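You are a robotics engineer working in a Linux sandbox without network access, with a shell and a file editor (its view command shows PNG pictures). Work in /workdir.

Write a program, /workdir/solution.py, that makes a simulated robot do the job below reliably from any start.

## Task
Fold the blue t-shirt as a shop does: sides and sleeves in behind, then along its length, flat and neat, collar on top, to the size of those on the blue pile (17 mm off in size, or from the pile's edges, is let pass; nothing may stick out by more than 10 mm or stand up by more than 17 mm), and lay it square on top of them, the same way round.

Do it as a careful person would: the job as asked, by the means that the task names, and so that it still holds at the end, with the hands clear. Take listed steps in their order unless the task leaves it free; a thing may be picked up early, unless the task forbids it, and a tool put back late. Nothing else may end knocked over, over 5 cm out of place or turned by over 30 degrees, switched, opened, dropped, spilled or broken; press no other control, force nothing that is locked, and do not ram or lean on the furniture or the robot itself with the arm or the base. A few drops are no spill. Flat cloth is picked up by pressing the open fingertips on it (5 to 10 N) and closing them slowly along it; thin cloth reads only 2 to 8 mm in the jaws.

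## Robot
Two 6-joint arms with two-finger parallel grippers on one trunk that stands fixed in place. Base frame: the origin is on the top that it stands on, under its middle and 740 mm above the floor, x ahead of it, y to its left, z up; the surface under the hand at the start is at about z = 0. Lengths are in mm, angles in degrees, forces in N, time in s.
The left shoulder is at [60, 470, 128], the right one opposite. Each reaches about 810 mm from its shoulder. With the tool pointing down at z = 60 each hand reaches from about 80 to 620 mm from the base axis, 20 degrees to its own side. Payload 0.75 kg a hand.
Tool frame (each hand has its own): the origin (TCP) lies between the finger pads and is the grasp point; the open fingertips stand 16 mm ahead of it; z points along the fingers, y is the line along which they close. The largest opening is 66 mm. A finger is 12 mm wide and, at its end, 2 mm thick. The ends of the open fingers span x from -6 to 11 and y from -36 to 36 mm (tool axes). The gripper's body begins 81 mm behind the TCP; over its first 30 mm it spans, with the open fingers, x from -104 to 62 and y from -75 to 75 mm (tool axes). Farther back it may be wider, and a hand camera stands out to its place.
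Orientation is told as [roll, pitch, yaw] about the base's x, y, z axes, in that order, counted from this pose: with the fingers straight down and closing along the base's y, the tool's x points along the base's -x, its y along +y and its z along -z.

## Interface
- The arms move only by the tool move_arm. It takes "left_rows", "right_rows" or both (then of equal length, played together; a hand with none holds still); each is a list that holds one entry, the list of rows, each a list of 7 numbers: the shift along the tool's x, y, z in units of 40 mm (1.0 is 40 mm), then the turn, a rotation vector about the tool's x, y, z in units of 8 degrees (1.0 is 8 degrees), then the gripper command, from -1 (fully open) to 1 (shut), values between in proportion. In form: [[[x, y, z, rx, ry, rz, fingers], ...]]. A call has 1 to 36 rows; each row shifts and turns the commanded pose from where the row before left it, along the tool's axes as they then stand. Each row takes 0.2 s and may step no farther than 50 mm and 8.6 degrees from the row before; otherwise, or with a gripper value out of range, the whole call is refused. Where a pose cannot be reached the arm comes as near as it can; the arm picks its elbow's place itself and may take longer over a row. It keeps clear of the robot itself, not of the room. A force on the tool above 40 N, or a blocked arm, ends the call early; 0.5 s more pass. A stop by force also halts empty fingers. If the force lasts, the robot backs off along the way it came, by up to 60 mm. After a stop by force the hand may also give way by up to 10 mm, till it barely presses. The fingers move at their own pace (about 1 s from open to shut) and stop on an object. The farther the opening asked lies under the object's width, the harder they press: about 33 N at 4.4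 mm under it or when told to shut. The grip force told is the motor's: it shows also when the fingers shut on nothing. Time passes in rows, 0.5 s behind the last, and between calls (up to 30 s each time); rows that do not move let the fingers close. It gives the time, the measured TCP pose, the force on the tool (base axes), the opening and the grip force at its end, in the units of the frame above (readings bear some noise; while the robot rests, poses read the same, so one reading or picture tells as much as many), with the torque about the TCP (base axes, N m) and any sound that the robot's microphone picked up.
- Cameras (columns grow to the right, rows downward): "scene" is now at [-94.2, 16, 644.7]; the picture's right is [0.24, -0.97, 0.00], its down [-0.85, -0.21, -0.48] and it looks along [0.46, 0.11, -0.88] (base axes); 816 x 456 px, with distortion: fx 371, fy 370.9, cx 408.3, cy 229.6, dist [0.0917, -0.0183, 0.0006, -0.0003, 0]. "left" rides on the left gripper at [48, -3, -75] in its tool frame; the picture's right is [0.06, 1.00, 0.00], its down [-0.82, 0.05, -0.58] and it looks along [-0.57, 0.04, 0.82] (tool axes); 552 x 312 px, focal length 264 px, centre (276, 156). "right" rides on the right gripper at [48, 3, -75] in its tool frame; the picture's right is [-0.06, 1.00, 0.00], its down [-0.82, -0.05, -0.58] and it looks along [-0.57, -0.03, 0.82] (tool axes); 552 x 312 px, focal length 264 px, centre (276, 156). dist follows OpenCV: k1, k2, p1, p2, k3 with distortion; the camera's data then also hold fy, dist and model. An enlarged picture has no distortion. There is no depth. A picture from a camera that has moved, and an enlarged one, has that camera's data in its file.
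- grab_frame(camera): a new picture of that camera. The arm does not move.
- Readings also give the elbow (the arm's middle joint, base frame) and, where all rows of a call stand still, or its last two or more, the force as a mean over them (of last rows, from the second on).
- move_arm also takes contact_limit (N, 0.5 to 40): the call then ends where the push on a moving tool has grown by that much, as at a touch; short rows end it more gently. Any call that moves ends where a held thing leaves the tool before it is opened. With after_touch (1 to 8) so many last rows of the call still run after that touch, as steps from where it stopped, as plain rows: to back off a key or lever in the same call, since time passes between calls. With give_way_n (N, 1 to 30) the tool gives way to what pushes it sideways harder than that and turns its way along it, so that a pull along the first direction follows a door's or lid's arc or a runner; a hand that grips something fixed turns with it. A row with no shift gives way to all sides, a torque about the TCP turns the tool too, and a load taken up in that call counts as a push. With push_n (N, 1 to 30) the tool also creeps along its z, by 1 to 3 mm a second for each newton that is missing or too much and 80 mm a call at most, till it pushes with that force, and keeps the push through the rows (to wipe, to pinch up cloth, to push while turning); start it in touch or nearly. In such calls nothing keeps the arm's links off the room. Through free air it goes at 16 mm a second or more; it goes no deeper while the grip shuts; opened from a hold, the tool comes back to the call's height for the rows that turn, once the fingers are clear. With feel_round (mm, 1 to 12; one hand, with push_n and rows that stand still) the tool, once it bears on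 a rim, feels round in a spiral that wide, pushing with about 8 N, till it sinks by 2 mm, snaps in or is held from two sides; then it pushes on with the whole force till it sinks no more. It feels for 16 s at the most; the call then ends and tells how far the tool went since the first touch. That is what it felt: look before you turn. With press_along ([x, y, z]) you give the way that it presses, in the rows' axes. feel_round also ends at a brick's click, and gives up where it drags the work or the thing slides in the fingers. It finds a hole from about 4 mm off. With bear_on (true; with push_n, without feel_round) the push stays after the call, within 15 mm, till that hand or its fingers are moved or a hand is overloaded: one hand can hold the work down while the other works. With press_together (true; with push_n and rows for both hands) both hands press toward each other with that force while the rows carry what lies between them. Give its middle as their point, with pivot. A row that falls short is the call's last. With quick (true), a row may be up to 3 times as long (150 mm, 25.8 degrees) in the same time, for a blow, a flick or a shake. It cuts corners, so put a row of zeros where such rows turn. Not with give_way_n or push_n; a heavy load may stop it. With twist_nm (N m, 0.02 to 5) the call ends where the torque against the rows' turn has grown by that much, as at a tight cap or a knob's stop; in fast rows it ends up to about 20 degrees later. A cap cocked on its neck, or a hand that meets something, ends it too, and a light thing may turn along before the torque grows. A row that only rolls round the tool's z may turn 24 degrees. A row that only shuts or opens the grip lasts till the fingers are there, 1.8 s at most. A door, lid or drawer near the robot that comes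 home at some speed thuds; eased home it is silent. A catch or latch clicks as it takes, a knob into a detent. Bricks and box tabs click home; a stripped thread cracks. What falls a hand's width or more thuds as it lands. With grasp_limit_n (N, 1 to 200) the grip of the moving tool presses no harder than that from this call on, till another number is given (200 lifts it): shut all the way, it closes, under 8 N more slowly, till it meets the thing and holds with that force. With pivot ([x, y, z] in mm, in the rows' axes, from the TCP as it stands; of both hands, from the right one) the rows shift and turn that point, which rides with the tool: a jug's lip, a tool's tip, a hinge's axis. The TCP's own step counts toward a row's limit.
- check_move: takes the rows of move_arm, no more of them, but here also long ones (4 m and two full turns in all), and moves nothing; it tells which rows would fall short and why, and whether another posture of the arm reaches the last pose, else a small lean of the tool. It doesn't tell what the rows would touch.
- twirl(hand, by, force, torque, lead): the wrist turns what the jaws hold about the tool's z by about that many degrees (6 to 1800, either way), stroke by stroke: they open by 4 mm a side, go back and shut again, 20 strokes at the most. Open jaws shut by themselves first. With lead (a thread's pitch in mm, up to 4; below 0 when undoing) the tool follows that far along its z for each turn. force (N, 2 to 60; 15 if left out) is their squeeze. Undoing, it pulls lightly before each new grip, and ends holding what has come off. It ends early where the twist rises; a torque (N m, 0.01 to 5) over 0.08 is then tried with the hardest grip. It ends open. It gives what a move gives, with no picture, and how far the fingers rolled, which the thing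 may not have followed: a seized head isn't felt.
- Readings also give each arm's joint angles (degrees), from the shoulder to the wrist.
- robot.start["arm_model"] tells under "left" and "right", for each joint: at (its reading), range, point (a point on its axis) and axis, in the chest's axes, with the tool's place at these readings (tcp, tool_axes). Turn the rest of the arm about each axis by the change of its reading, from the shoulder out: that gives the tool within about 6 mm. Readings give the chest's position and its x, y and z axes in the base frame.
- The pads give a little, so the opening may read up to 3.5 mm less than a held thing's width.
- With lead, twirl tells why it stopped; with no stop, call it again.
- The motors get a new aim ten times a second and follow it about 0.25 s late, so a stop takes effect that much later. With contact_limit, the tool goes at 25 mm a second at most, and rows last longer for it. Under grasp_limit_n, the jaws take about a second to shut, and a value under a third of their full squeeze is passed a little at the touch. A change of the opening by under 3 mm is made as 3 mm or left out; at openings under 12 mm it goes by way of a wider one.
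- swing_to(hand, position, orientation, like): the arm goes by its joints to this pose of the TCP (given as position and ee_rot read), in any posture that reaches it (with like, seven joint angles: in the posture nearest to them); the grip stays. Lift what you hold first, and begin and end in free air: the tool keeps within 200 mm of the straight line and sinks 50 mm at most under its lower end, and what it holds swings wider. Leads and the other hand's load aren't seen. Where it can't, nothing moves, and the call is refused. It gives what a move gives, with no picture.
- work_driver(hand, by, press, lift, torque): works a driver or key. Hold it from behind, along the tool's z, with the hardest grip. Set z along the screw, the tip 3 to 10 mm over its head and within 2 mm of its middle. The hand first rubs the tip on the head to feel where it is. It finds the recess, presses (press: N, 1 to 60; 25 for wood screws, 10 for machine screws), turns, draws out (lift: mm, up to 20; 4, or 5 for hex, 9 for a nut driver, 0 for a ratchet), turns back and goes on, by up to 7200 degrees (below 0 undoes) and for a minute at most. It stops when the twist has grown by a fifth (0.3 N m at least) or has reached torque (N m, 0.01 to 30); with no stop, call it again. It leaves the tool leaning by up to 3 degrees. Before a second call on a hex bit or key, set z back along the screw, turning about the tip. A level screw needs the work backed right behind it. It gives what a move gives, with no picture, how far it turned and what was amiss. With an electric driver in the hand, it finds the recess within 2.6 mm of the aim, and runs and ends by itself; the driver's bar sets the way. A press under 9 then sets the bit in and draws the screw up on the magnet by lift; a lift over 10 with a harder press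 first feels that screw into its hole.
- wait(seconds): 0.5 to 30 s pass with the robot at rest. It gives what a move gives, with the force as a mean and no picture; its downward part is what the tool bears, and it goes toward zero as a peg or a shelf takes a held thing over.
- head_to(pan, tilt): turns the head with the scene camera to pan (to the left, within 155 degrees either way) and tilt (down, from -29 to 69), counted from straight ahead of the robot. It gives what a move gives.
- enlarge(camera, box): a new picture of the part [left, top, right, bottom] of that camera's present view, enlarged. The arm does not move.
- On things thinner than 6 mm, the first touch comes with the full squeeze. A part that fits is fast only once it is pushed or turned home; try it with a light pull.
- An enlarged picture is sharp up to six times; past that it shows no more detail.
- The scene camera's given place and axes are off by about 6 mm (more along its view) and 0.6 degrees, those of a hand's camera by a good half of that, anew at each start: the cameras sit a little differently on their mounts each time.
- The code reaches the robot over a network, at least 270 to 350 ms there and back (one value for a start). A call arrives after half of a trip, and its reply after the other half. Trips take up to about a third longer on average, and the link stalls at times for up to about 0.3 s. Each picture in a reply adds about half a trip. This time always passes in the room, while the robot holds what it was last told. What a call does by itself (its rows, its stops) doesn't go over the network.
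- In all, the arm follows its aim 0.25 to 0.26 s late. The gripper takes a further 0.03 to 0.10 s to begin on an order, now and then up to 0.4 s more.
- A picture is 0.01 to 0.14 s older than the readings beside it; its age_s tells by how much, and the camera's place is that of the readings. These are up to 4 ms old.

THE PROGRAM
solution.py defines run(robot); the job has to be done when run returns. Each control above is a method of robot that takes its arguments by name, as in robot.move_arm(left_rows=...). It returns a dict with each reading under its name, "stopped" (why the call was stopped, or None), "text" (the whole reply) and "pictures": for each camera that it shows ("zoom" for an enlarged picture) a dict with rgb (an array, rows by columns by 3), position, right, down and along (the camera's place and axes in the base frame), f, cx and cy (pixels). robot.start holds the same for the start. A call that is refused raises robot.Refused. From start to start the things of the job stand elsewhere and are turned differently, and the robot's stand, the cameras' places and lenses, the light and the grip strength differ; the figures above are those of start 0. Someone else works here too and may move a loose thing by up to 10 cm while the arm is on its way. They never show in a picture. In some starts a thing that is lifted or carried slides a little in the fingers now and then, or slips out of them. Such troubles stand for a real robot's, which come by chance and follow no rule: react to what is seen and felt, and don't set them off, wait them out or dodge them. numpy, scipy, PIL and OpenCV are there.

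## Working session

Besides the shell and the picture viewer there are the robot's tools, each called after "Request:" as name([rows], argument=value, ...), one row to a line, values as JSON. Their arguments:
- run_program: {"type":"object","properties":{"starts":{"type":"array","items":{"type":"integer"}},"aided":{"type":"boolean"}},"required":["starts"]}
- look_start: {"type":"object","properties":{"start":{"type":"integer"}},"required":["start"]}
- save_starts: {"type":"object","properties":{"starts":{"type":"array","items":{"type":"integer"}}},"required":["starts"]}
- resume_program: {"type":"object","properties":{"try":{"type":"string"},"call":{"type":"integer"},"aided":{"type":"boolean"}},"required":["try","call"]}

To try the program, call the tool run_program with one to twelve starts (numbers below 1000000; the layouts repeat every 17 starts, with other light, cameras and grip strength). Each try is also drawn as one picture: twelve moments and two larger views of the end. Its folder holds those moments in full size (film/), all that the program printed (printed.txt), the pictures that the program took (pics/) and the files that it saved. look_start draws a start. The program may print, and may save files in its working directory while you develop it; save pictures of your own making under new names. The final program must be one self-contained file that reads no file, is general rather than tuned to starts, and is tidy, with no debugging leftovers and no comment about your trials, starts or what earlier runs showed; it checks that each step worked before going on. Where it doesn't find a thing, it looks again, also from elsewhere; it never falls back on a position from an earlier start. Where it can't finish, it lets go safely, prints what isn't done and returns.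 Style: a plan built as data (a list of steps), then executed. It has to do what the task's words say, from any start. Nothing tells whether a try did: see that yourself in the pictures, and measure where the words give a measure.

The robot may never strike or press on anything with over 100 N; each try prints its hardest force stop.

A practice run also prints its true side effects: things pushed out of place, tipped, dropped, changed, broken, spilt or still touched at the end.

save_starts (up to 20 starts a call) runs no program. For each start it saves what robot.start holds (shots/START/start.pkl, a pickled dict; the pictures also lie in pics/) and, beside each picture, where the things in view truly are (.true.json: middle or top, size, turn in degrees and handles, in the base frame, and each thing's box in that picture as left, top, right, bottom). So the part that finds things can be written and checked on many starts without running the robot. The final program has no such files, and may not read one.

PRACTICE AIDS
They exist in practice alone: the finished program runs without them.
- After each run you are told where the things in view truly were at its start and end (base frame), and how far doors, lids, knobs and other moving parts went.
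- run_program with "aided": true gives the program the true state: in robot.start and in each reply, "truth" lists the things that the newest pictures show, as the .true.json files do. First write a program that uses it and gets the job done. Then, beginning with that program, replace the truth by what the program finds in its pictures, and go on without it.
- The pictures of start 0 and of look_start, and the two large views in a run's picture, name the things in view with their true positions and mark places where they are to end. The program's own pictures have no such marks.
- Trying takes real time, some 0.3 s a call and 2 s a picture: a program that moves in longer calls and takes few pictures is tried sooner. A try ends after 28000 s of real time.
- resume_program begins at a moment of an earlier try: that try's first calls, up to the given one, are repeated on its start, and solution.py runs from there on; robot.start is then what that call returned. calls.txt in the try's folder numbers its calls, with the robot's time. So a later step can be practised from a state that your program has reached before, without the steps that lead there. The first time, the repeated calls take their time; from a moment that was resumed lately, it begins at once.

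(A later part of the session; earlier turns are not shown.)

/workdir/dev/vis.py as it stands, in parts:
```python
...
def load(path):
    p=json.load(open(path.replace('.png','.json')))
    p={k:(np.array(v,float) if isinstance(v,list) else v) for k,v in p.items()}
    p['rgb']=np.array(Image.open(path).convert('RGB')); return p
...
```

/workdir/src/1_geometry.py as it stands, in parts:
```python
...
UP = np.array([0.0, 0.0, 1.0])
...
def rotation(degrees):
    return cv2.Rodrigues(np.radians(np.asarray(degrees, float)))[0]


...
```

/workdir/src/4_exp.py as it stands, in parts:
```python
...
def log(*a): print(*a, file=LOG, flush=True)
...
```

```bash
cd /workdir; cat src/3_arms.py; cat src/4_exp.py
```

```text
# ---------------------------------------------------------------- arms

HANDS = ('left', 'right')
SIDE = {'left': 1, 'right': -1}
DOWN = np.diag([-1.0, 1.0, -1.0])
FINGERTIP, WRIST_TO_TIP, UPPER_ARM, FOREARM = 16.0, 215.7, 305.9, 300.0
SHOULDER = {hand: np.array([60.0, 470.0 * SIDE[hand], 128.0]) for hand in HANDS}

Pose = namedtuple('Pose', 'tip axes')


def pointing(yaw, lean=0.0, sway=0.0):
    """Tool axes: fingers down, closing across yaw, leant to point along yaw, swayed to point to its left."""
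    return rotation([0, 0, yaw]) @ rotation([sway, 0, 0]) @ rotation([0, -lean, 0]) @ DOWN


def tool_directions():
    a, b = (grid.ravel() for grid in np.meshgrid(*[np.arange(-100, 100.1, 2.5)] * 2))
    tilt = np.hypot(a, b)
    scale = np.sin(np.radians(tilt)) / np.maximum(tilt, 1e-9)
    return np.c_[a * scale, b * scale, -np.cos(np.radians(tilt))][tilt <= 100]


DIRECTIONS = tool_directions()


def slack(hand, tip, directions):
    """Room to spare, in mm, of an arm with its tool along each direction; below 0 it cannot get there."""
    shoulder = SHOULDER[hand]
    wrist = tip - directions * WRIST_TO_TIP - shoulder
    out = np.hypot(wrist[:, 0], wrist[:, 1])
    stretch = np.hypot(out, wrist[:, 2])
    span = np.clip(stretch, 60, 605)
    upper = np.arctan2(out, wrist[:, 2]) - np.arccos((UPPER_ARM ** 2 + span ** 2 - FOREARM ** 2) / (2 * UPPER_ARM * span))
    lower = upper + np.pi - np.arccos((UPPER_ARM ** 2 + FOREARM ** 2 - span ** 2) / (2 * UPPER_ARM * FOREARM))
    way = wrist[:, :2] / out[:, None]
    forearm = np.c_[way * np.sin(lower)[:, None], np.cos(lower)]
    bend = np.degrees(np.arccos(np.clip((forearm * directions).sum(1), -1, 1)))
    past_mast = np.linalg.norm(shoulder[:2] + way * np.clip(-way @ shoulder[:2], 0, out)[:, None], axis=1)
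    return np.min([590 - stretch, stretch - 170, out - 120, 3 * (120 - bend), 5 * (79 - np.degrees(upper)),
                   past_mast - 176], axis=0)


def within_reach(hand, pose, error):
    """The pose, leant no more than the arm needs to get there."""
    direction = pose.axes[:, 2]
    if slack(hand, pose.tip - error, direction[None])[0] >= 0:
        return pose
    best = DIRECTIONS[np.argmax(DIRECTIONS @ direction + 0.2 * np.minimum(slack(hand, pose.tip - error, DIRECTIONS), 0))]
    axis = np.cross(direction, best)
    sine = max(np.linalg.norm(axis), 1e-9)
    return Pose(pose.tip, rotation(axis / sine * np.degrees(np.arctan2(sine, direction @ best))) @ pose.axes)


def pinch_pose(hand, spot, yaw, lean):
    """A reachable pose near the wanted yaw and lean in which both fingertips touch down beside the spot."""
    options = [(turn, tilt) for turn in range(-45, 46, 3) for tilt in range(-36, 49, 3)]
    axes = np.array([pointing(yaw + turn, tilt) for turn, tilt in options])
    room = np.min([slack(hand, spot + z * UP, axes[:, :, 2]) for z in (-12, 45)], axis=0) - 6
    cost = np.array([2 * abs(turn) + abs(tilt - lean) for turn, tilt in options]) - 20 * np.minimum(room, 0)
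    best = np.argmin(cost)
    return Pose(spot - (2.5 + 5 * np.tanh(options[best][1] / 10)) * axes[best][:, 0], axes[best])


def between(a, b, share):
    return Pose(a.tip + share * (b.tip - a.tip), a.axes @ rotation(share * turn_between(a.axes, b.axes)))


class Arms:
    """Moves the fingertips through the scene camera's frame; error is how far each truly lies off its reading."""

    def __init__(self, robot):
        self.robot, self.reading = robot, robot.start
        self.error = {hand: np.zeros(3) for hand in HANDS}
        self.aim = {hand: self.pose(hand) for hand in HANDS}
        self.gap = {hand: self.opening(hand) for hand in HANDS}

    def pose(self, hand):
        roll, pitch, yaw = self.reading[hand + '_ee_rot']
        axes = rotation([0, 0, yaw]) @ rotation([0, pitch, 0]) @ rotation([roll, 0, 0]) @ DOWN
        return Pose(np.array(self.reading[hand + '_position']) + FINGERTIP * axes[:, 2] + self.error[hand], axes)

    def opening(self, hand):
        return self.reading[hand + '_gripper_width']

    def push(self, hand):
        return self.reading[hand + '_contact_force'][2]

    def correct(self, hand, shift):
        """Takes note that a hand lies off by shift from where it was thought to be."""
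        self.error[hand] = self.error[hand] + shift
        self.aim[hand] = Pose(self.aim[hand].tip + shift, self.aim[hand].axes)

    def take_stock(self, hands):
        """Counts the next moves from where the hands have come to rest."""
        for hand in hands:
            self.aim[hand] = self.pose(hand)

    def play(self, tracks, **how):
        """Runs equally long lists of (pose, gap), a row for each."""
        count = len(next(iter(tracks.values())))
        for first in range(0, count, 36):
            rows = {hand + '_rows': [[self.row(hand, *item) for item in track[first:first + 36]]]
                    for hand, track in tracks.items()}
            self.reading = self.robot.move_arm(**rows, **how)
            log_move(self, tracks)  # DEV
            if self.reading['stopped'] or 'out of reach' in self.reading['text']:
                self.take_stock(tracks)
                return False
        return True

    def row(self, hand, pose, gap):
        last = self.aim[hand]
        shift = last.axes.T @ (pose.tip - last.tip - FINGERTIP * (pose.axes[:, 2] - last.axes[:, 2]))
        self.aim[hand], self.gap[hand] = pose, gap
        return [*map(float, shift / 40), *map(float, turn_between(last.axes, pose.axes) / 8), float(np.clip(1 - gap / 33, -1, 1))]

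    def travel(self, paths, step=30.0, gap=None):
        """Takes the hands together through equally long lists of poses, leaning the tools where they must."""
        keys = {hand: [self.aim[hand]] for hand in paths}
        for hand, path in paths.items():
            for a, b in zip([self.aim[hand]] + path, path):
                keys[hand] += [within_reach(hand, between(a, b, share), self.error[hand]) for share in (0.25, 0.5, 0.75, 1.0)]
        effort = np.max([[max(np.linalg.norm(b.tip - a.tip) / step, np.linalg.norm(turn_between(a.axes, b.axes)) / 7.5, 1e-4)
                          for a, b in zip(path, path[1:])] for path in keys.values()], axis=0)
        clock = np.r_[0, np.cumsum(effort)]
        marks = np.interp(np.linspace(0, clock[-1], int(np.ceil(clock[-1])) + 1)[1:], clock, np.arange(len(clock)))
        starts = np.minimum(marks.astype(int), len(effort) - 1)
        return self.play({hand: [(between(path[i], path[i + 1], mark - i), self.gap[hand] if gap is None else gap)
                                 for i, mark in zip(starts, marks)] for hand, path in keys.items()})

    def shift(self, shifts, step=30.0, gap=None):
        return self.travel({hand: [Pose(self.aim[hand].tip + by, self.aim[hand].axes)] for hand, by in shifts.items()}, step, gap)


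import time, pickle
LOG = open('log.txt', 'w'); TAG = ['']; T0 = [time.time()]
def log(*a): print(*a, file=LOG, flush=True)
def tag(s): TAG[0] = s
def r1(a): return np.round(a, 1).tolist()
def log_move(arms, tracks):
    r = arms.reading; log(f"{TAG[0]} n={len(next(iter(tracks.values())))} t={r['time_s']} real={time.time()-T0[0]:.0f}" + (f" STOP {r['stopped']}" if r['stopped'] else ''))
    for h in tracks:
        p = arms.pose(h); log(f"   {h[0]} aim={r1(arms.aim[h].tip)} lag={r1(p.tip-arms.aim[h].tip)} F={r[h+'_contact_force']} w={r[h+'_gripper_width']} gf={r[h+'_gripper_force']} r={r[h+'_ee_rot']} q={np.round(r[h+'_joint angles']).astype(int).tolist()}")
    for l in r['text'].split('\n'):
        if any(k in l for k in ('reach', 'sound', 'left the', 'slip')): log('   !!', l)
LAY = [(136,-213),(253,-287),(182,-240),(108,-236),(192,-231),(168,-257),(214,-211),(250,-201),(169,-247),(201,-236),(212,-159),(134,-231),(263,-305),(160,-218),(100,-195),(246,-283),(72,-223)]
LAY2 = [(290,169),(291,87),(279,216),(299,110),(276,220),(277,122),(293,178),(289,208),(306,121),(286,111),(284,219),(288,166),(271,131),(262,162),(276,171),(276,142),(248,188)]

class Job:
    def __init__(self, robot):
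        self.robot, self.arms, self.fix = robot, Arms(robot), np.zeros(6)
        self.whole = None

    def look(self, frame=BASE, span_s=(-140, 670), span_t=(-520, 560), z=2.0, cell=2.0):
        if self.whole is None:
            self.whole = self.robot.grab_frame(camera='scene')['pictures']['scene']
        corners = Picture(self.whole).project(np.array([frame.at(s, t, z) for s in span_s for t in span_t]))
        size = self.whole['rgb'].shape[1::-1]
        box = np.r_[np.clip(corners.min(0) - 8, 0, size), np.clip(corners.max(0) + 8, 0, size)]
        self.picture = Picture(self.robot.enlarge(camera='scene', box=[int(v) for v in box])['pictures']['zoom'], self.fix)
        return TopView(self.picture, frame, span_s, span_t, z, cell)

    def park(self):
        tag('park')
        a = self.arms
        a.travel({h: [Pose(a.aim[h].tip * LEVEL + max(a.aim[h].tip[2], 140) * UP, a.aim[h].axes), Pose(np.array([340.0, 440 * SIDE[h], 220]), pointing(-90 * SIDE[h]))] for h in HANDS}, 45)

    def hand_picture(self, hand):
        data = dict(self.robot.grab_frame(camera=hand)['pictures'][hand])
        data['position'] = np.asarray(data['position'], float) + self.arms.error[hand]
        return Picture(data)

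    def pinch(self, grips, gap, patch, thickness, force=7.0):
        a, outline, wanted = self.arms, Outline(patch.corners), dict(grips)
        grips = dict(grips)
        def over(height): return {h: [Pose(p.tip + height * UP, p.axes)] for h, p in grips.items()}
        tag('over'); a.travel({h: over(110)[h] + over(55)[h] for h in grips}, 45, gap)
        for height in (32, 18):
            tag('hover'); a.travel(over(height), 20); a.take_stock(grips)
            for h in grips:
                e = hand_error(self.hand_picture(h), a.pose(h).tip, outline, thickness / 2, 5)
                log('   seen', h, None if e is None else r1(e), 'err', r1(a.error[h]))
                if e is not None:
                    a.correct(h, e[:3] * LEVEL)
                    level = np.cross(wanted[h].axes[:, 1], UP)
                    grips[h] = Pose(wanted[h].tip, rotation(-0.8 * np.clip(e[3:] @ level, -5, 5) * level) @ wanted[h].axes)
        tag('near'); a.travel(over(7), 8)
        down = np.mean([-grips[h].axes[2] for h in grips], axis=0)
        how = dict(push_n=force, press_along=[float(v) for v in down / np.linalg.norm(down)])
        def still(gaps): return {h: [(a.aim[h], w) for w in gaps] for h in grips}
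        tag('press')
        try: a.play(still([gap] * 8), **how)
        except self.robot.Refused as e:
            log('refused', e); how.pop('press_along'); a.play(still([gap] * 8), **how)
        log(a.reading['text'][-300:])
        for h in grips: self.hand_picture(h)
        self.held = {h: a.pose(h).tip for h in grips}
        tag('close'); a.play(still([gap * .7, gap * .4, 0, 0]), **how)
        for h in grips: self.hand_picture(h)
        a.take_stock(grips)
        for h in grips: a.correct(h, UP * (thickness * .3 + (2.5 + 5 * np.tanh(-grips[h].axes[2, 0] * 5.7)) * -grips[h].axes[2, 0] - a.pose(h).tip[2]))
        log('   err', {h: r1(a.error[h]) for h in grips})
        tag('raise'); a.shift({h: 55 * UP for h in grips}, 20)
        tag('settle'); a.shift({h: -16 * UP for h in grips}, 8); a.take_stock(grips)
        print('w', [a.opening(h) for h in grips])

    def release(self, gap, rise=50):
        a = self.arms
        tag('open'); a.play({h: [(Pose(a.aim[h].tip + .2 * UP, a.aim[h].axes), gap)] for h in HANDS})
        tag('up'); a.shift({h: rise * UP for h in HANDS}, 20)

    def snap(self): self.robot.grab_frame(camera='scene')

    def panel(self, frame, span, z, name):
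        view = self.look(frame, span, (-190, 190), z, 1.0)
        p = Panel(min(view.patches(), key=lambda q: np.linalg.norm(q.centre - frame.at(np.mean(span), 0)[:2])), frame.yaw)
        msg = f"{name}: o={r1(p.frame.origin[:2])} yaw={p.frame.yaw:.1f} L={p.length:.0f} w0={p.base_width:.0f} w1={p.width_at(p.length):.0f} out={p.sticks_out:.0f} skew={p.skew*180:.0f} print={r1(p.frame.local(p.patch.print).mean(0))}"
        log(msg); print(msg)
        return p


def run(robot):
    j = Job(robot); a = j.arms
    robot.head_to(pan=0, tilt=64); j.park()
    j.whole = robot.grab_frame(camera='scene')['pictures']['scene']; pic = Picture(j.whole)
    patches = TopView(pic, BASE, (-140, 670), (-520, 560), 2, 2).patches()
    shirt, miss = fit_open_shirt(patches[0]); around = patches[1].centre
    patch = j.look(shirt, (-20, 470), (-280, 280), 2, 1.5).patches()[0]
    shirt, miss = fit_open_shirt(patch); j.fix = scene_fix(j.picture, patch, shirt, 2)
    patch = TopView(Picture(j.picture.data, j.fix), shirt, (-20, 470), (-280, 280), 2, 1.5).patches()[0]
    shirt, miss2 = fit_open_shirt(patch)
    log('shirt', r1(shirt.origin), shirt.yaw, miss, miss2, 'fix', r1(j.fix))
    pp = j.look(Frame(around, 0), (-200, 170), (-170, 200), 32, 1).patches()
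    pp = min(pp, key=lambda q: np.linalg.norm(q.centre - around)); pile = Panel(pp, collar_bearing(pp))
    log('pile', r1(pile.frame.at(pile.length / 2, 0)), pile.frame.yaw, pile.length, pile.width, r1(pile.frame.local(pp.print).mean(0)))
    k = int(np.argmin(np.linalg.norm(np.array(LAY2) - shirt.at(232, 0)[:2], axis=1) + np.linalg.norm(np.array(LAY) - pile.frame.at(pile.length / 2, 0)[:2], axis=1)))
    pickle.dump(j.fix, open('fix.pkl', 'wb'))
    V = VARIANTS.get(k, VARIANTS[None]); print('variant', k, V)
    # sides
    grips = {'left': pinch_pose('left', shirt.at(400, -95, 2), shirt.yaw, 0), 'right': pinch_pose('right', shirt.at(24, -92, 2), shirt.yaw + 180, 15)}
    tag('turn'); a.travel({'left': [Pose(shirt.at(404, 60, 170), pointing(shirt.yaw))], 'right': [Pose(np.array([260., -80, 190]), pointing(120))]}, 45, 36)
    j.pinch(grips, 36, patch, 3, 6)
    s_at = {h: shirt.local(j.held[h])[0] for h in HANDS}; log('held', {h: r1(shirt.local(j.held[h])) for h in HANDS})
    if min(a.opening(h) for h in HANDS) < .8: return
    W = Frame((125, 88), 0)
    axes = {h: rotation([0, 0, -shirt.yaw]) @ grips[h].axes for h in HANDS}
    def line(keys, step=30): return a.travel({h: [Pose(W.at(s_at[h] - (4 if h == 'left' else 0), t - 95 + (dl if h == 'left' else 0), z), axes[h]) for t, z, dl in keys] for h in HANDS}, step)
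    tag('hang'); line([(80, 220, 0), (40, 372, 0), (8, 372, V['dl'])], 35)
    tag('lay1'); line([(188, 180, V['dl'])])
    tag('lay2'); line([(8, 8, 0)], 25)
    j.release(22); j.park()
    strip = j.panel(W, (-40, 490), 4, 'strip')
    # length
    def corners(panel, back, inset, z):
        return {h: pinch_pose(h, panel.frame.at(*panel.corner(SIDE[h], back, inset), z), panel.frame.yaw - 90 * SIDE[h], 33) for h in HANDS}
    inset, back, gap = V['grip']
    grips = corners(strip, back, inset, 8); j.pinch(grips, gap, strip.patch, 8, V['f'])
    at = {h: strip.frame.local(j.held[h]) for h in HANDS}; log('held', {h: r1(at[h]) for h in HANDS})
    if min(a.opening(h) for h in HANDS) < .8: return
    mid = np.mean([at[h] for h in HANDS], axis=0); free = mid[0] - gap / 2 + 5
    F = Frame((0, 85), 0)
    def line(F, keys, step=30): return a.travel({h: [Pose(F.at(s + at[h][0] - mid[0], at[h][1], z), pointing(F.yaw - 90 * SIDE[h], 33, SIDE[h] * sw)) for s, z, sw in keys] for h in HANDS}, step)
    z1 = free - 105
    tag('lift'); line(F, [(585, z1 + 35, 0)]); j.snap()
    view = j.look(F, (200, 620), (-150, 150), 3, 1.0)
    edge = F.local(max(view.patches(3000), key=lambda q: q.area).edge); hem = max(340, np.median(np.sort(edge[abs(edge[:, 1]) < 60, 0])[:100])); print('hem', round(hem)); log('hem', hem)
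    x2 = hem - np.sqrt(free ** 2 - z1 ** 2) + V['x2']
    fold = hem - 208
    tag('peel'); line(F, [(hem - 100, z1, 0), (max(x2, 130), z1, 0)]); j.snap()
    tag('down'); line(F, [(max(fold + 5, 130), free - 212 + 8, 0)]); j.snap()
    top = free - 222
    tag('over'); line(F, [(fold + top * .65, top * .55, V['sway']), (fold + top + 8, 38, V['sway'])], 25)
    j.look(F, (fold - 60, fold + 300), (-190, 190), 10, 1.0)
    tag('set'); line(F, [(fold + top + 12, 16, V['sway'])], 15)
    j.release(gap * .7); j.park()
    packet = j.panel(F, (fold - 80, fold + 320), 10, 'packet')
    if packet.sticks_out > 20 or abs(packet.width - 186) > 25: return
    # transfer
    grips = corners(packet, back + 10, inset, 16); j.pinch(grips, gap + 6, packet.patch, 16, V['f'])
    at = {h: packet.frame.local(j.held[h]) for h in HANDS}; log('held', {h: r1(at[h]) for h in HANDS})
    if min(a.opening(h) for h in HANDS) < .8: return
    mid = np.mean([at[h] for h in HANDS], axis=0); free = mid[0] - gap / 2
    P = pile.frame.moved((pile.length - packet.length) / 2)
    P = P.moved(max(0, 90 - P.at(0, 60)[0]))
    tag('lift'); line(packet.frame, [(mid[0] - 90, free + 85, 0)]); j.snap()
    tag('carry'); line(P, [(0, free + 70, 0)]); j.snap()
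    tag('lay'); line(P, [(free - 50, 110, V['sway']), (free, 72, V['sway'])], 25)
    j.look(P, (-60, 300), (-170, 170), 55, 1.0)
    tag('set'); line(P, [(free + 2, 56, V['sway'])], 15)
    j.release(gap * .8); j.park()
    j.look(P, (-60, 300), (-170, 170), 55, 1.0)
    print('time', a.reading['time_s'], 'real', round(time.time() - T0[0]))

GA, GB, GC = (22, 30, 38), (32, 45, 46), (24, 18, 54)
VARIANTS = {None: None}
for n, k in enumerate((1, 2, 4, 5, 6, 7, 8, 9, 10, 11, 12, 15)):
    VARIANTS[k] = dict(grip=(GA, GB, GC)[n % 3], f=(6, 10)[n // 3 % 2], sway=(25, 0)[n // 6], dl=(12, 24)[n % 2], x2=0)
```

```bash
cd /workdir; ls runs runs/008* | head -40; cat dev/pinches.py; d=$(ls -d runs/008*/*/ | head -1); echo $d; ls $d; grep -v "^$" $d/log.txt | sed -n 1,60p | cut -c1-230
```

```text
runs:
002_start0
003_start0
003_start1
003_start4
004_start16
005_start0
005_start1
005_start11
005_start13
005_start5
005_start8
006_start1
006_start11
006_start15
006_start16
006_start3
006_start4
006_start7
006_start8
007_start1
007_start10
007_start2
007_start4
007_start6
007_start7
007_start8
007_start9
008_start1
008_start10
008_start11
008_start12
008_start15
008_start2
008_start4
008_start5
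008_start6
008_start7
008_start8
008_start9
import sys,re,glob
for d in sorted(glob.glob(f'/workdir/runs/{sys.argv[1]}_start*'),key=lambda d:int(d.split('start')[1])):
    L=open(d+'/log.txt').read().split('\n'); rec={}; out=[]; tag=None; seen={}
    for l in L:
        m=re.match(r'(\w+) n=\d+ t=([\d.]+)',l)
        if m: tag=m.group(1); t=float(m.group(2)); continue
        m=re.match(r'   seen (\w)\w+ (\[.*?\])',l)
        if m: seen[m.group(1)]=eval(m.group(2))
        m=re.match(r'   ([lr]) aim=(\[.*?\]) lag=(\[.*?\]) F=(\[.*?\]) w=([\d.]+) gf=([\d.]+) r=(\[.*?\])',l)
        if m:
            h=m.group(1); z=eval(m.group(2))[2]+eval(m.group(3))[2]; rec[tag,h]=(z,eval(m.group(4))[2],float(m.group(5)),t,eval(m.group(7)))
            if tag=='raise' and ('close',h) in rec:
                p,c=rec['press',h],rec['close',h]
                out.append(f"{h}:F{p[1]:.0f}>{c[1]:.0f} dz{c[0]-p[0]:+.0f} {c[3]-p[3]:.0f}s w{float(m.group(5)):.1f}")
    print(d.split('start')[1].rjust(2),' | '.join(out))
runs/008_start1/film/
00_0s.png
01_13s.png
02_18s.png
03_36s.png
04_42s.png
05_54s.png
06_61s.png
07_76s.png
08_76s.png
09_83s.png
10_89s.png
11_94s.pnggrep: runs/008_start1/film//log.txt: No such file or directory
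```

View /workdir/start0/pics/000_scene.png

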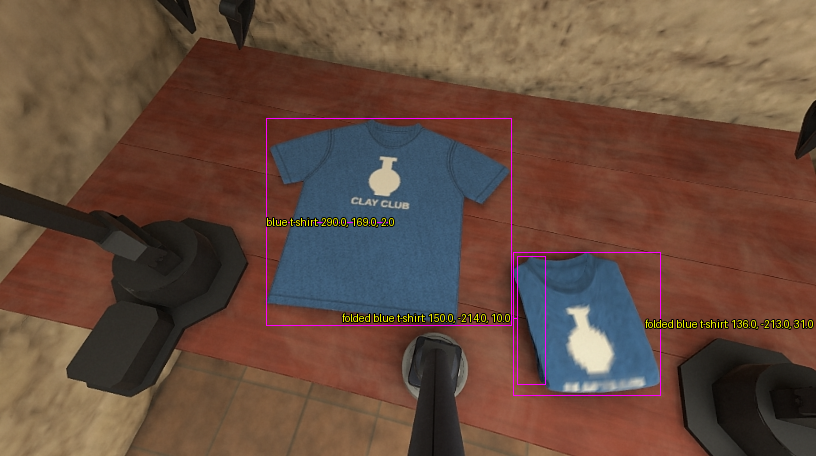

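```bash
cd /workdir; cat > dev/tilts.py <<'EOF'
import sys,re,glob,numpy as np
sys.path.insert(0,'/workdir/src'); exec(open('/workdir/src/1_geometry.py').read())
DOWN=np.diag([-1.,1,-1])
def axes(r): return rotation([0,0,r[2]])@rotation([0,r[1],0])@rotation([r[0],0,0])@DOWN
for d in sorted(glob.glob(f'/workdir/runs/{sys.argv[1]}_start*'),key=lambda d:int(d.split('start')[1])):
    L=open(d+'/log.txt').read().split('\n'); rec={}; out=[]; tag=None; seen={'l':[],'r':[]}
    for l in L:
        m=re.match(r'(\w+) n=\d+ t=([\d.]+)',l)
        if m: tag=m.group(1); t=float(m.group(2)); continue
        m=re.match(r'   seen (\w)\w+ (\[.*?\])',l)
        if m: seen[m.group(1)].append(np.array(eval(m.group(2))))
        m=re.match(r'   ([lr]) aim=(\[.*?\]) lag=(\[.*?\]) F=(\[.*?\]) w=([\d.]+) gf=([\d.]+) r=(\[.*?\])',l)
        if m:
            h=m.group(1); z=eval(m.group(2))[2]+eval(m.group(3))[2]; rec[tag,h]=(z,eval(m.group(4))[2],float(m.group(5)),t,axes(eval(m.group(7))))
            if tag=='raise' and ('close',h) in rec:
                tl=lambda k: np.degrees(np.arcsin(rec[k,h][4][2,1]))
                lev=np.cross(rec['press',h][4][:,1],UP)
                s=[round(float(e[3:]@lev),1) for e in seen[h]]; seen[h]=[]
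                out.append(f"{h}: seen{s} read {tl('near'):+.1f} {tl('press'):+.1f} {tl('close'):+.1f} F{rec['press',h][1]:.0f} w{float(m.group(5)):.1f}")
    for i in range(0,len(out),2): print(d.split('start')[1].rjust(2),' | '.join(out[i:i+2]))
EOF
python3 dev/tilts.py 008; sed -n 14,60p runs/008_start1/log.txt | cut -c1-220
```

```text
 1 l: seen[-1.5, -0.9] read +0.9 +0.1 -0.1 F11 w2.9 | r: seen[-0.7, -0.7] read +1.2 +0.7 +0.5 F9 w5.0
 1 l: seen[-2.0, -3.7] read +2.0 +3.5 +3.6 F7 w3.6 | r: seen[2.7, 0.2] read -0.7 -0.8 -1.0 F6 w2.9
 2 l: seen[0.9, 0.9] read -0.6 -1.0 -1.0 F9 w3.3 | r: seen[-0.4, -0.7] read +1.2 +0.2 -0.2 F11 w3.0
 2 l: seen[-1.6, 0.1] read -0.2 +0.3 +0.5 F10 w5.3 | r: seen[3.3, -0.5] read -0.8 -1.2 -1.3 F4 w0.0
 4 l: seen[0.4, 1.6] read -1.4 -2.0 -2.0 F10 w3.2 | r: seen[-1.2, -2.1] read +1.4 +0.6 +0.4 F11 w2.9
 4 l: seen[2.8, 1.2] read -1.5 -1.3 -1.0 F10 w0.0 | r: seen[-1.5, 1.0] read +0.8 -0.2 -0.9 F10 w3.8
 5 l: seen[-0.1, -1.8] read +1.7 +1.1 +1.0 F8 w3.7 | r: seen[-1.1, -1.7] read -1.2 -1.7 -2.0 F8 w5.3
 5 l: seen[-1.6, 1.9] read -1.7 -1.0 -1.0 F11 w3.2 | r: seen[0.4, -3.1] read +1.9 +2.1 +1.4 F12 w2.1
 6 l: seen[-0.7, -1.5] read +0.9 +0.5 +0.5 F10 w3.5 | r: seen[-0.4, -0.4] read +0.4 -0.4 -0.8 F9 w3.0
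 6 l: seen[-3.2, 1.2] read -0.4 +0.3 +0.7 F12 w5.7 | r: seen[0.9, 1.1] read -0.8 -2.2 -2.9 F5 w4.3
 6 l: seen[2.8, 0.6] read -0.1 +0.7 +0.5 F13 w6.2 | r: seen[2.4, 0.2] read +0.1 -0.6 -0.3 F12 w6.5
 7 l: seen[1.1, 1.4] read -0.8 -1.3 -1.5 F8 w4.5 | r: seen[1.5, 1.2] read -1.9 -2.1 -2.2 F8 w4.8
 7 l: seen[-1.9, -0.8] read +1.0 +0.9 +1.5 F13 w3.8 | r: seen[1.6, 1.5] read -0.3 -1.5 -2.0 F13 w4.5
 8 l: seen[-3.4, -2.6] read +1.9 +1.2 +1.1 F12 w0.0 | r: seen[1.0, 1.4] read -1.4 -1.8 -2.0 F12 w3.5
 9 l: seen[-0.9, -2.8] read +1.6 +1.0 +0.8 F11 w4.8 | r: seen[-0.4, -0.2] read -0.7 -1.0 -1.1 F10 w4.2
 9 l: seen[-4.5, -0.2] read +0.8 +1.5 +1.7 F4 w3.0 | r: seen[0.9, -0.2] read +0.1 -1.3 -1.7 F4 w0.0
10 l: seen[1.1, 2.1] read -1.3 -2.1 -2.4 F9 w3.9 | r: seen[-0.9, -1.3] read +0.6 -0.1 -0.7 F10 w3.4
10 l: seen[-0.8, -3.0] read +2.1 +2.8 +3.3 F9 w3.9 | r: seen[-0.4, -0.3] read -1.0 -0.7 -1.3 F7 w2.0
10 l: seen[1.6, -0.5] read -0.1 -0.1 +0.0 F10 w5.3 | r: seen[-1.6, -0.5] read +0.8 +0.7 +0.9 F5 w4.2
11 l: seen[2.9, -0.1] read +0.1 -0.7 -0.7 F9 w3.3 | r: seen[3.2, 3.0] read -4.0 -4.9 -5.4 F10 w3.0
11 l: seen[-2.7, -2.3] read +1.3 +2.0 +2.3 F12 w0.0 | r: seen[4.9, 1.5] read -1.1 -1.5 -2.1 F12 w3.0
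12 l: seen[-1.1, -1.3] read +1.4 +1.0 +0.9 F9 w2.9 | r: seen[2.4, 2.4] read -2.1 -2.6 -2.8 F10 w4.4
12 l: seen[-3.3, -1.5] read +1.4 +2.8 +3.2 F6 w4.6 | r: seen[0.4, -0.1] read -0.1 -0.5 -1.5 F11 w5.1
12 l: seen[1.0, 2.1] read -1.9 -0.7 -1.1 F15 w4.2 | r: seen[-4.5, -2.0] read +1.7 +0.9 +0.5 F9 w4.9
15 l: seen[-1.5, -0.7] read +1.2 +0.1 -0.4 F10 w3.2 | r: seen[-0.8, -0.5] read +0.2 +0.0 -0.2 F9 w2.9
15 l: seen[-0.8, 2.4] read -2.4 -2.1 -1.9 F14 w0.0 | r: seen[2.5, 3.7] read -2.1 -2.9 -3.9 F12 w3.6
   r aim=[98.7, -29.4, 37.0] lag=[5.7, -1.9, -2.6] F=[0.7, 2.1, 4.5] w=36.0 gf=0.0 r=[0.7, -22.8, -171.8] q=[74, 29, 0, 86, 21, 76, -121]
   seen left [6.1, 8.7, -0.4, -1.8, 1.8, 0.4] err [0.0, 0.0, 0.0]
   seen right [7.2, 5.5, -3.3, 0.9, -1.0, -0.2] err [0.0, 0.0, 0.0]
hover n=1 t=16.3 real=21
   l aim=[484.6, 25.0, 22.6] lag=[-2.4, 0.4, -3.0] F=[-12.1, 17.0, 0.1] w=36.0 gf=0.0 r=[1.6, -20.8, 7.5] q=[54, 56, 0, 40, -20, 77, 65]
   r aim=[98.7, -29.4, 23.0] lag=[0.7, 0.7, 0.2] F=[1.5, 1.9, 4.5] w=36.0 gf=0.1 r=[0.5, -24.1, -171.7] q=[75, 30, 0, 88, 23, 74, -122]
   seen left [-1.2, -3.7, -0.8, -1.1, 1.3, 1.1] err [6.1, 8.7, 0.0]
   seen right [1.9, 1.9, -1.5, 0.9, -1.0, -0.1] err [7.2, 5.5, 0.0]
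near n=2 t=18.4 real=26
   l aim=[484.6, 25.0, 11.6] lag=[-0.1, -1.2, -2.2] F=[6.7, -10.3, 1.4] w=36.0 gf=0.0 r=[1.0, -21.0, 8.3] q=[54, 56, 0, 41, -20, 75, 66]
   r aim=[98.7, -29.4, 12.0] lag=[-0.7, 0.4, -1.7] F=[-0.3, -0.6, 2.8] w=36.0 gf=0.0 r=[1.3, -25.2, -171.7] q=[75, 31, 0, 88, 24, 74, -123]
press n=8 t=20.8 real=51
   l aim=[484.6, 25.0, 11.6] lag=[2.4, -4.0, -5.4] F=[8.2, -12.8, 11.1] w=36.2 gf=0.3 r=[0.1, -21.8, 8.2] q=[54, 56, 0, 42, -20, 73, 66]
   r aim=[98.7, -29.4, 12.0] lag=[-2.0, 1.8, -6.1] F=[1.4, -1.9, 9.0] w=36.0 gf=0.1 r=[0.8, -25.6, -171.7] q=[75, 32, 0, 89, 24, 73, -123]
4]
right_elbow: [113.2, -269.0, 352.0]
left joints allow a turn about the tool's z of: [240.0, -100.0]
right joints allow a turn about the tool's z of: [290.0, -50.0]
chest position: [-0.2, 0.1, 128.0]
chest axes: [[1.0, 0.0, 0.0002], [0.0, 1.0, 0.0], [-0.0002, 0.0, 1.0]]
head pan, tilt: [0.1, 64.0]
close n=4 t=28.7 real=149
   l aim=[484.6, 25.0, 11.6] lag=[3.3, -3.1, -5.6] F=[3.4, -3.6, 8.3] w=6.0 gf=3.9 r=[-0.1, -21.9, 8.8] q=[54, 56, 0, 42, -20, 72, 67]
   r aim=[98.7, -29.4, 12.0] lag=[-2.1, 2.5, -5.9] F=[0.7, 1.2, 8.7] w=5.5 gf=4.6 r=[0.6, -25.8, -171.9] q=[75, 32, 0, 89, 25, 72, -123]
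   err {'left': [4.9, 5.1, -2.5], 'right': [9.1, 7.3, -2.2]}
raise n=3 t=31.0 real=178
   l aim=[487.9, 22.0, 58.5] lag=[-4.0, 4.2, -31.2] F=[1.2, -0.4, -5.5] w=2.9 gf=30.7 r=[1.8, -20.9, 8.1] q=[54, 55, 0, 39, -20, 78, 65]
   r aim=[96.6, -26.9, 58.9] lag=[-0.7, -7.1, -19.9] F=[0.3, 0.6, -6.4] w=5.0 gf=3.2 r=[3.4, -26.4, -172.9] q=[75, 29, 0, 86, 23, 80, -120]
settle n=2 t=32.2 real=190
   l aim=[487.9, 22.0, 42.5] lag=[-2.8, 2.5, -21.3] F=[12.4, -15.7, -0.9] w=2.9 gf=31.1 r=[1.0, -21.2, 8.3] q=[54, 55, 0, 40, -20, 76, 65]
   r aim=[96.6, -26.9, 42.9] lag=[1.4, -2.6, -7.0] F=[1.8, 4.9, 2.9] w=5.0 gf=3.3 r=[1.8, -25.6, -172.3] q=[75, 29, 0, 86, 23, 78, -121]
held {'left': [408.6, -99.3], 'right': [15.5, -89.9]}
hang n=15 t=36.1 real=224
   l aim=[529.6, 13.0, 372.0] lag=[-4.8, 4.4, 4.2] F=[9.4, -9.8, 8.8] w=2.6 gf=30.8 r=[-39.6, -52.6, 14.4] q=[50, 26, 0, 43, -21, 52, 48]
   r aim=[140.5, 1.0, 372.0] lag=[2.7, 7.3, -9.2] F=[6.1, 13.9, 8.0] w=3.1 gf=30.9 r=[-23.6, -26.7, 180.0] q=[67, 20, 0, 39, 33, 104, -94]
lay1 n=9 t=38.7 real=244
   l aim=[529.6, 193.0, 180.0] lag=[-0.6, -1.1, 15.9] F=[0.5, -0.6, 3.6] w=2.6 gf=30.9 r=[-2.1, -22.5, 0.7] q=[36, 23, 0, 64, -12, 74, 38]
   r aim=[140.5, 181.0, 180.0] lag=[-0.8, -4.3, -5.6] F=[-4.4, -17.9, -3.9] w=2.9 gf=30.9 r=[-33.2, -27.7, -179.2] q=[73, 42, 0, 42, 35, 70, -104]
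lay2 n=11 t=41.7 real=273
   l aim=[529.6, 1.0, 8.0] lag=[-0.5, -1.2, 14.6] F=[-7.2, 9.9, 1.9] w=2.6 gf=31.2 r=[-5.7, -28.0, 0.3] q=[51, 56, 0, 39, -20, 63, 56]
   r aim=[140.5, 1.0, 8.0] lag=[-3.1, 4.8, -2.0] F=[3.9, 11.3, 3.2] w=2.9 gf=31.0 r=[-0.6, -24.6, -180.0] q=[71, 36, 0, 81, 24, 73, -118]
open n=1 t=43.9 real=298
   l aim=[529.6, 1.0, 8.2] lag=[0.1, -0.9, 12.5] F=[-11.9, 14.9, 0.2] w=21.6 gf=0.1 r=[-5.8, -28.1, 0.7] q=[51, 57, 0, 39, -20, 63, 56]
   r aim=[140.5, 1.0, 8.2] lag=[-2.8, 2.1, -3.0] F=[1.8, 9.2, 1.1] w=22.1 gf=0.6 r=[-0.1, -24.5, -179.7] q=[71, 36, 0, 81, 24, 73, -118]
up n=3 t=45.3 real=309
   l aim=[529.6, 1.0, 58.2] lag=[-1.1, 2.0, -4.3] F=[15.8, -20.3, -1.0] w=21.6 gf=0.0 r=[-7.3, -29.8, 0.6] q=[51, 52, 0, 43, -21, 62, 56]
   r aim=[140.5, 1.0, 58.2] lag=[-4.2, -4.4, -12.7] F=[-0.4, 1.1, -5.3] w=22.1 gf=0.0 r=[1.9, -24.9, 179.5] q=[71, 32, 0, 78, 23, 80, -115]
```

```bash
cd /workdir; cat > dev/widths.py <<'EOF'
import sys,re,glob
for d in sorted(glob.glob(f'/workdir/runs/{sys.argv[1]}_start*'),key=lambda d:int(d.split('start')[1])):
    L=open(d+'/log.txt').read().split('\n'); tag=None; seq={'l':[],'r':[]}; on=False
    for l in L:
        m=re.match(r'(\w+) n=\d+ t=([\d.]+)',l)
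        if m:
            tag=m.group(1)
            if tag=='close': on=True; [s.append('|') for s in seq.values()]
            if tag in('open','park','over') and tag!='over': on=False
            continue
        m=re.match(r'   ([lr]) aim=.* w=([\d.]+) gf=([\d.]+)',l)
        if m and on: seq[m.group(1)].append(f"{m.group(2)}/{float(m.group(3)):.0f}")
    for h in 'lr':
        parts=' '.join(seq[h]).split('|')[1:]
        print(d.split('start')[1].rjust(2),h,' | '.join(' '.join(p.split()[:5]) for p in parts))
EOF
python3 dev/widths.py 008
```

```text
 1 l 6.0/4 2.9/31 2.9/31 2.6/31 2.6/31 | 7.4/6 3.6/31 3.6/31 3.6/31 3.6/32
 1 r 5.5/5 5.0/3 5.0/3 3.1/31 2.9/31 | 7.2/5 2.9/30 2.9/30 2.9/31 2.9/30
 2 l 5.9/4 3.3/34 3.3/32 3.0/33 3.0/33 | 5.6/24 5.3/24 5.3/23
 2 r 3.0/33 3.0/33 3.0/33 2.6/33 2.6/33 | 0.0/26 0.0/26 0.0/26
 4 l 6.1/4 3.2/29 3.2/30 2.9/29 2.9/29 | 0.0/1 0.0/0 0.0/0
 4 r 2.9/29 2.9/29 2.9/29 2.9/29 2.9/29 | 4.2/29 3.8/29 3.8/29
 5 l 5.8/4 3.7/26 3.5/26 3.2/26 3.2/26 | 3.5/26 3.2/26 3.2/26 3.0/26 3.2/26
 5 r 5.8/4 5.3/3 5.3/3 5.3/2 5.3/3 | 7.6/5 2.1/25 2.1/26 1.8/26 1.8/25
 6 l 6.5/4 3.5/32 3.5/32 3.5/32 3.2/32 | 5.9/25 5.7/24 5.7/24 5.7/24 5.7/23 | 6.8/16 6.2/15 6.2/14 6.2/14 6.2/14
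 6 r 5.4/4 3.0/32 3.0/32 3.0/32 3.0/32 | 4.9/20 4.3/32 4.3/33 4.1/32 4.1/32 | 7.0/16 6.5/14 6.5/14 6.5/15 6.5/14
 7 l 5.1/4 4.5/4 4.5/3 2.9/33 2.9/33 | 4.8/8 3.8/5 3.8/5 3.8/4 3.5/4
 7 r 5.1/5 4.8/4 4.8/4 3.2/34 3.2/32 | 5.1/7 4.5/5 4.5/5 4.5/4 4.2/4
 8 l 0.0/17 0.0/17 0.0/18
 8 r 3.6/22 3.5/22 3.5/22
 9 l 5.5/5 4.8/4 4.5/3 3.0/25 3.0/25 | 3.2/11 3.0/10 3.0/10
 9 r 4.2/7 4.2/7 4.2/7 4.0/6 4.0/7 | 0.0/20 0.0/20 0.0/20
10 l 4.2/6 3.9/5 3.9/6 3.9/5 3.9/5 | 3.9/31 3.9/31 3.9/31 3.6/31 3.6/31 | 6.2/7 5.3/5 5.0/5 5.0/4 4.8/3
10 r 5.9/4 3.4/31 3.4/32 3.1/31 3.1/31 | 2.2/11 2.0/10 2.0/10 2.0/10 2.0/10 | 4.8/18 4.2/31 4.2/31 4.2/31 4.2/31
11 l 5.0/4 3.3/34 3.3/33 3.0/33 3.0/33 | 0.0/15 0.0/16 0.0/16
11 r 5.9/5 3.0/32 3.0/33 3.0/34 3.0/33 | 6.9/6 3.0/33 3.0/33
12 l 5.3/4 2.9/32 2.9/33 2.9/33 2.9/33 | 4.8/33 4.6/33 4.6/33 4.4/32 4.4/33 | 4.4/34 4.2/33 4.2/33 4.2/33 4.1/32
12 r 4.8/6 4.4/5 4.4/5 4.2/4 4.2/4 | 5.3/33 5.1/32 5.1/33 4.9/33 4.8/33 | 6.1/15 4.9/34 4.9/33 4.9/33 4.8/33
15 l 6.5/4 3.2/29 3.2/29 3.2/30 3.2/29 | 1.8/2 0.0/23 0.0/22
15 r 5.8/4 2.9/29 2.9/29 2.9/29 2.9/29 | 4.0/7 3.6/6 3.6/6
```

```bash
cd /workdir; cat dev/pick.py dev/tops.py dev/sheet.py; cat dev/dry.py; python3 -c "
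import pickle
s=pickle.load(open('shots/0/start.pkl','rb'))
m=s['arm_model']
for h in m:
    print(h, type(m[h]));
    print(m[h])
"; cat shots/0/pics/*scene*.true.json | head -c 1500
```

```text
"""pick.py run kind index starts... -> prints paths"""
import sys,glob
run,kind,idx=sys.argv[1:4]
for s in sys.argv[4:]:
    fs=sorted(glob.glob(f'/workdir/runs/{run}_start{s}/pics/*_{kind}.png'))
    for i in idx.split(','):
        if -len(fs)<=int(i)<len(fs): print(fs[int(i)])
import sys; sys.path.insert(0,'/workdir/dev')
from vis import *
box=[float(a) for a in sys.argv[1].split(',')]; cols=int(sys.argv[2]); ims=[]
for f in sys.argv[3:]:
    im=top(load(f),z=box[5] if len(box)>5 else 5,x0=box[0],x1=box[1],y0=box[2],y1=box[3],s=box[4])
    cv2.putText(im,'/'.join(f.split('/')[-3::2]),(30,im.shape[0]-6),0,.45,(255,255,255)); ims.append(im)
while len(ims)%cols: ims.append(ims[0]*0)
Image.fromarray(np.vstack([np.hstack(ims[i:i+cols]) for i in range(0,len(ims),cols)])).save('/tmp/t.png')
import sys,glob,os
from PIL import Image, ImageDraw
def sheet(files,out,cols=3,w=560):
    ims=[Image.open(f).convert('RGB') for f in files]
    ims=[im.resize((w,int(im.height*w/im.width)),Image.LANCZOS) for im in ims]
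    h=max(im.height for im in ims); rows=(len(ims)+cols-1)//cols
    W=Image.new('RGB',(w*cols,h*rows))
    for j,(im,f) in enumerate(zip(ims,files)):
        ImageDraw.Draw(im).text((3,3),'/'.join(f.split('/')[-3:]).replace('/pics','').replace('runs/',''),fill=(255,255,0))
        W.paste(im,(w*(j%cols),h*(j//cols)))
    W.save(out)
if __name__=='__main__':
    sheet(sys.argv[4:],sys.argv[1],int(sys.argv[2]),int(sys.argv[3]))
"""kinematic dry run of solution.py with painted pictures: rows are checked and followed exactly"""
import sys,os,pickle,json,numpy as np,importlib.util,cv2,traceback
os.chdir('/tmp')
sp=importlib.util.spec_from_file_location('sol','/workdir/solution.py'); S=importlib.util.module_from_spec(sp); sp.loader.exec_module(S)
from scipy.spatial.transform import Rotation as Rot
R0=np.diag([-1.,1,-1]); SH={'left':np.array([60,470,128.]),'right':np.array([60,-470,128.])}
PILE=[(136,-213,18),(253,-287,-2),(182,-240,7),(108,-236,-4),(192,-231,1),(168,-257,-24),(214,-211,-16),(250,-201,8),(169,-247,-2),(201,-236,-23),(212,-159,14),(134,-231,-8),(263,-305,-24),(160,-218,18),(90,-190,0),(246,-283,27),(72,-223,18)]
def ik(h,C,R):
    w=C-R[:,2]*199.7-SH[h]; r=np.hypot(w[0],w[1]); d=np.hypot(r,w[2]); a1=np.degrees(np.arctan2(w[1],w[0])); dd=min(d,605.8)
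    up=np.degrees(np.arctan2(r,w[2])-np.arccos((305.9**2+dd*dd-9e4)/(2*305.9*dd))); bend=180-np.degrees(np.arccos((305.9**2+9e4-dd*dd)/(2*305.9*300)))
    F=Rot.from_euler('ZY',[a1,up+bend],degrees=True).as_matrix(); a5,a6,a7=Rot.from_matrix(F.T@R).as_euler('ZYZ',degrees=True)
    return np.array([a1,up-11.3,bend+11.3,a5,a6,a7,d])
def rect(L,W): return np.array([(0,W/2),(L-12,W/2),(L,50),(L-12,0),(L,-50),(L-12,-W/2),(0,-W/2)])
class Robot:
    class Refused(Exception): pass
    def __init__(s,i):
        s.start=pickle.load(open(f'/workdir/shots/{i}/start.pkl','rb')); tr=json.load(open(f'/workdir/shots/{i}/pics/000_scene.true.json'))['things']
        sh=[t for t in tr if t['name']=='blue t-shirt'][0]; oc=np.array(sh['own_corners'])[:,:2]; hem=(oc[0]+oc[1])/2
        s.shirt=(S.Frame(hem,S.bearing(np.array(sh['neck'][:2])-hem)),S.SHIRT,277); s.pile=(S.Frame(PILE[i][:2],PILE[i][2]).moved(-112),rect(224,181),60)
        s.C={h:np.array(s.start[h+'_position']) for h in SH}; s.R={h:Rot.from_euler('xyz',s.start[h+'_ee_rot'],degrees=True).as_matrix()@R0 for h in SH}; s.w={h:66 for h in SH}; s.t=0; s.q={}; s.stage=0
        s.cam=dict(position=[-94.,16,645],right=[0,-1,0],down=[-np.sin(np.radians(64)),0,-np.cos(np.radians(64))],along=[np.cos(np.radians(64)),0,-np.sin(np.radians(64))],f=371.,cx=408.,cy=228.)
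    def paint(s,cam,size):
        u,v=np.meshgrid(np.arange(size[0]),np.arange(size[1])); d=((u-cam['cx'])/cam['f'])[...,None]*np.array(cam['right'])+((v-cam['cy'])/cam['f'])[...,None]*np.array(cam['down'])+np.array(cam['along'])
        im=np.zeros((size[1],size[0],3),np.uint8); im[:]=(150,75,55)
        for (fr,poly,pc),z in ((s.pile,32),(s.shirt,[2,4,10,55][min(s.stage,3)])):
            tex=np.zeros((700,700),np.uint8); cv2.fillPoly(tex,[np.int32(poly+(100,350))],1); cv2.circle(tex,(100+pc+10,350),30,2,-1); cv2.rectangle(tex,(100+pc+30,340),(100+pc+70,360),2,-1); cv2.rectangle(tex,(100+pc-58,290),(100+pc-44,410),2,-1)
            p=np.array(cam['position']); P=p+d*((z-p[2])/np.minimum(d[...,2:],-1e-3)); m=cv2.remap(tex,(fr.local(P)+(100,350)).astype('f4'),None,cv2.INTER_NEAREST)
            im[m==1]=(55,95,130); im[m==2]=(215,205,170)
        return dict(cam,rgb=im)
    def grab_frame(s,camera):
        r=s.reply()
        if camera=='scene': r['pictures']={'scene':s.paint(s.cam,(816,456))}; return r
        R=s.R[camera]; cam=dict(position=s.C[camera]+R@[48,0,-75],right=R@[0,1,0],down=R@[-.82,0,-.572],along=R@[-.572,0,.82],f=264.,cx=276.,cy=156.)
        r['pictures']={camera:s.paint(cam,(552,312))}; return r
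    def enlarge(s,camera,box):
        k=min(816/(box[2]-box[0]),453/(box[3]-box[1])); r=s.reply()
        cam=dict(s.cam,f=371*k,cx=408+(408-(box[0]+box[2])/2)*k,cy=226+(228-(box[1]+box[3])/2)*k); r['pictures']={'zoom':s.paint(cam,(816,453))}; return r
    def reply(s):
        r=dict(s.start); r['text']=''; r['time_s']=round(s.t,1); r['stopped']=None
        for h in SH:
            r[h+'_position']=s.C[h].round(1).tolist(); r[h+'_ee_rot']=Rot.from_matrix(s.R[h]@R0).as_euler('xyz',degrees=True).round(1).tolist(); r[h+'_gripper_width']=max(s.w[h],[3.5,6,9,9][min(s.stage,3)])
            r[h+'_contact_force']=[0,0,14 if (s.C[h]+16*s.R[h][:,2])[2]<6 else 3]; r[h+'_joint angles']=ik(h,s.C[h],s.R[h]).round().tolist()
        return r
    def move_arm(s,**kw):
        was=s.w['left']
        for h in SH:
            for n,row in enumerate(kw.get(h+'_rows',[[]])[0]):
                assert np.linalg.norm(row[:3])*40<=50.01 and np.linalg.norm(row[3:6])*8<=8.6,(h,row)
                s.C[h]=s.C[h]+s.R[h]@row[:3]*40; s.R[h]=s.R[h]@Rot.from_rotvec(np.array(row[3:6])*8,degrees=True).as_matrix(); s.w[h]=33*(1-row[6])
                q=ik(h,s.C[h],s.R[h])
                if q[6]>604 or q[1]>70 or q[4]>125 or q[4]<8 or abs(q[5])>173 or (h in s.q and abs(q-s.q[h])[3:6].max()>40): print('   DRY WARN',getattr(S,'TAG',''),h,n,s.C[h].round(),q.round())
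                s.q[h]=q
        if was<1 and s.w['left']>1:
            s.stage+=1; L,R=s.C['left'],s.C['right']
            if s.stage==1: s.shirt=(S.Frame(R,S.bearing(L-R)).moved(-16,87),rect(443,183),277)
            else: s.shirt=(S.Frame((L+R)/2,S.bearing(L-R)-90).moved(-185),rect(231,183),62)
        s.t+=.85+.2*max(len(kw.get(h+'_rows',[[]])[0]) for h in SH); return s.reply()
    def __getattr__(s,n): return lambda **kw: s.reply()
for i in sys.argv[1:]:
    print('=====',i)
    try: S.run(Robot(int(i)))
    except Exception: traceback.print_exc(limit=-3)
left <class 'dict'>
{'at': [19.13, -14.37, 0.0, 89.9, 0.01, 105.24, 19.03], 'range': [[-175.0, 175.0], [-104.0, 70.0], [0.0, 0.0], [2.0, 178.0], [-175.0, 175.0], [-105.0, 126.0], [-175.0, 175.0]], 'point': [[60.0, 470.0, -48.0], [60.0, 470.0, 0.0], [60.0, 470.0, 0.0], [44.1, 475.5, 305.4], [227.1, 412.0, 355.4], [318.6, 380.3, 380.4], [317.3, 380.8, 275.7]], 'axis': [[0.0, 0.0, -1.0], [0.3277, 0.9448, 0.0], [0.0, 0.0, 0.0], [0.3277, 0.9448, 0.0], [-0.9148, 0.3173, -0.25], [0.3277, 0.9448, -0.0001], [0.0125, -0.0042, 0.9999]], 'slides': [False, False, False, False, False, False, False], 'tcp': [316.1, 381.2, 180.7], 'tool_axes': [[-0.9999, 0.0009, 0.0117], [0.001, 1.0, 0.0042], [-0.0117, 0.0042, -0.9999]]}
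right <class 'dict'>
{'at': [0.03, -3.76, 0.0, 99.15, -0.02, 85.45, 0.09], 'range': [[-175.0, 175.0], [-104.0, 70.0], [0.0, 0.0], [2.0, 178.0], [-175.0, 175.0], [-105.0, 126.0], [-175.0, 175.0]], 'point': [[60.0, -470.0, -48.0], [60.0, -470.0, 0.0], [60.0, -470.0, 0.0], [99.8, -470.0, 303.3], [298.9, -469.9, 284.5], [398.4, -469.8, 275.1], [396.9, -469.8, 170.4]], 'axis': [[0.0, 0.0, 1.0], [-0.0006, 1.0, 0.0], [0.0, 0.0, 0.0], [-0.0006, 1.0, 0.0], [0.9956, 0.0006, -0.094], [-0.0006, 1.0, -0.0003], [-0.0147, -0.0003, -0.9999]], 'slides': [False, False, False, False, False, False, False], 'tcp': [395.6, -469.9, 75.4], 'tool_axes': [[-0.9999, 0.0017, 0.0139], [0.0017, 1.0, -0.0003], [-0.0139, -0.0003, -0.9999]]}
{"time_s": 0.0, "things": [{"name": "blue t-shirt", "centre": [290.0, 169.0, 2.0], "corners": [[374.0, 433.0, 3.0], [40.0, 306.0, 2.0], [80.0, -24.0, 2.0], [434.0, -68.0, 3.0]], "top_z": 9.0, "own_corners": [[40.0, 306.0, 2.0], [80.0, -24.0, 2.0], [434.0, -68.0, 3.0], [374.0, 433.0, 3.0]], "lies_open": 1.0, "neck": [491.0, 193.0, 2.0], "box": [266, 118, 511, 325]}, {"name": "folded blue t-shirt", "centre": [136.0, -213.0, 31.0], "size": [189.0, 229.0, 21.0], "yaw": -72.0, "tilt": 0, "foot_top_z": [21.0, 42.0], "box": [513, 252, 660, 395]}, {"name": "folded blue t-shirt", "centre": [150.0, -214.0, 10.0], "size": [189.0, 229.0, 21.0], "yaw": -74.0, "tilt": 0, "foot_top_z": [-2.0, 22.0], "box": [517, 256, 545, 384]}]}
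```

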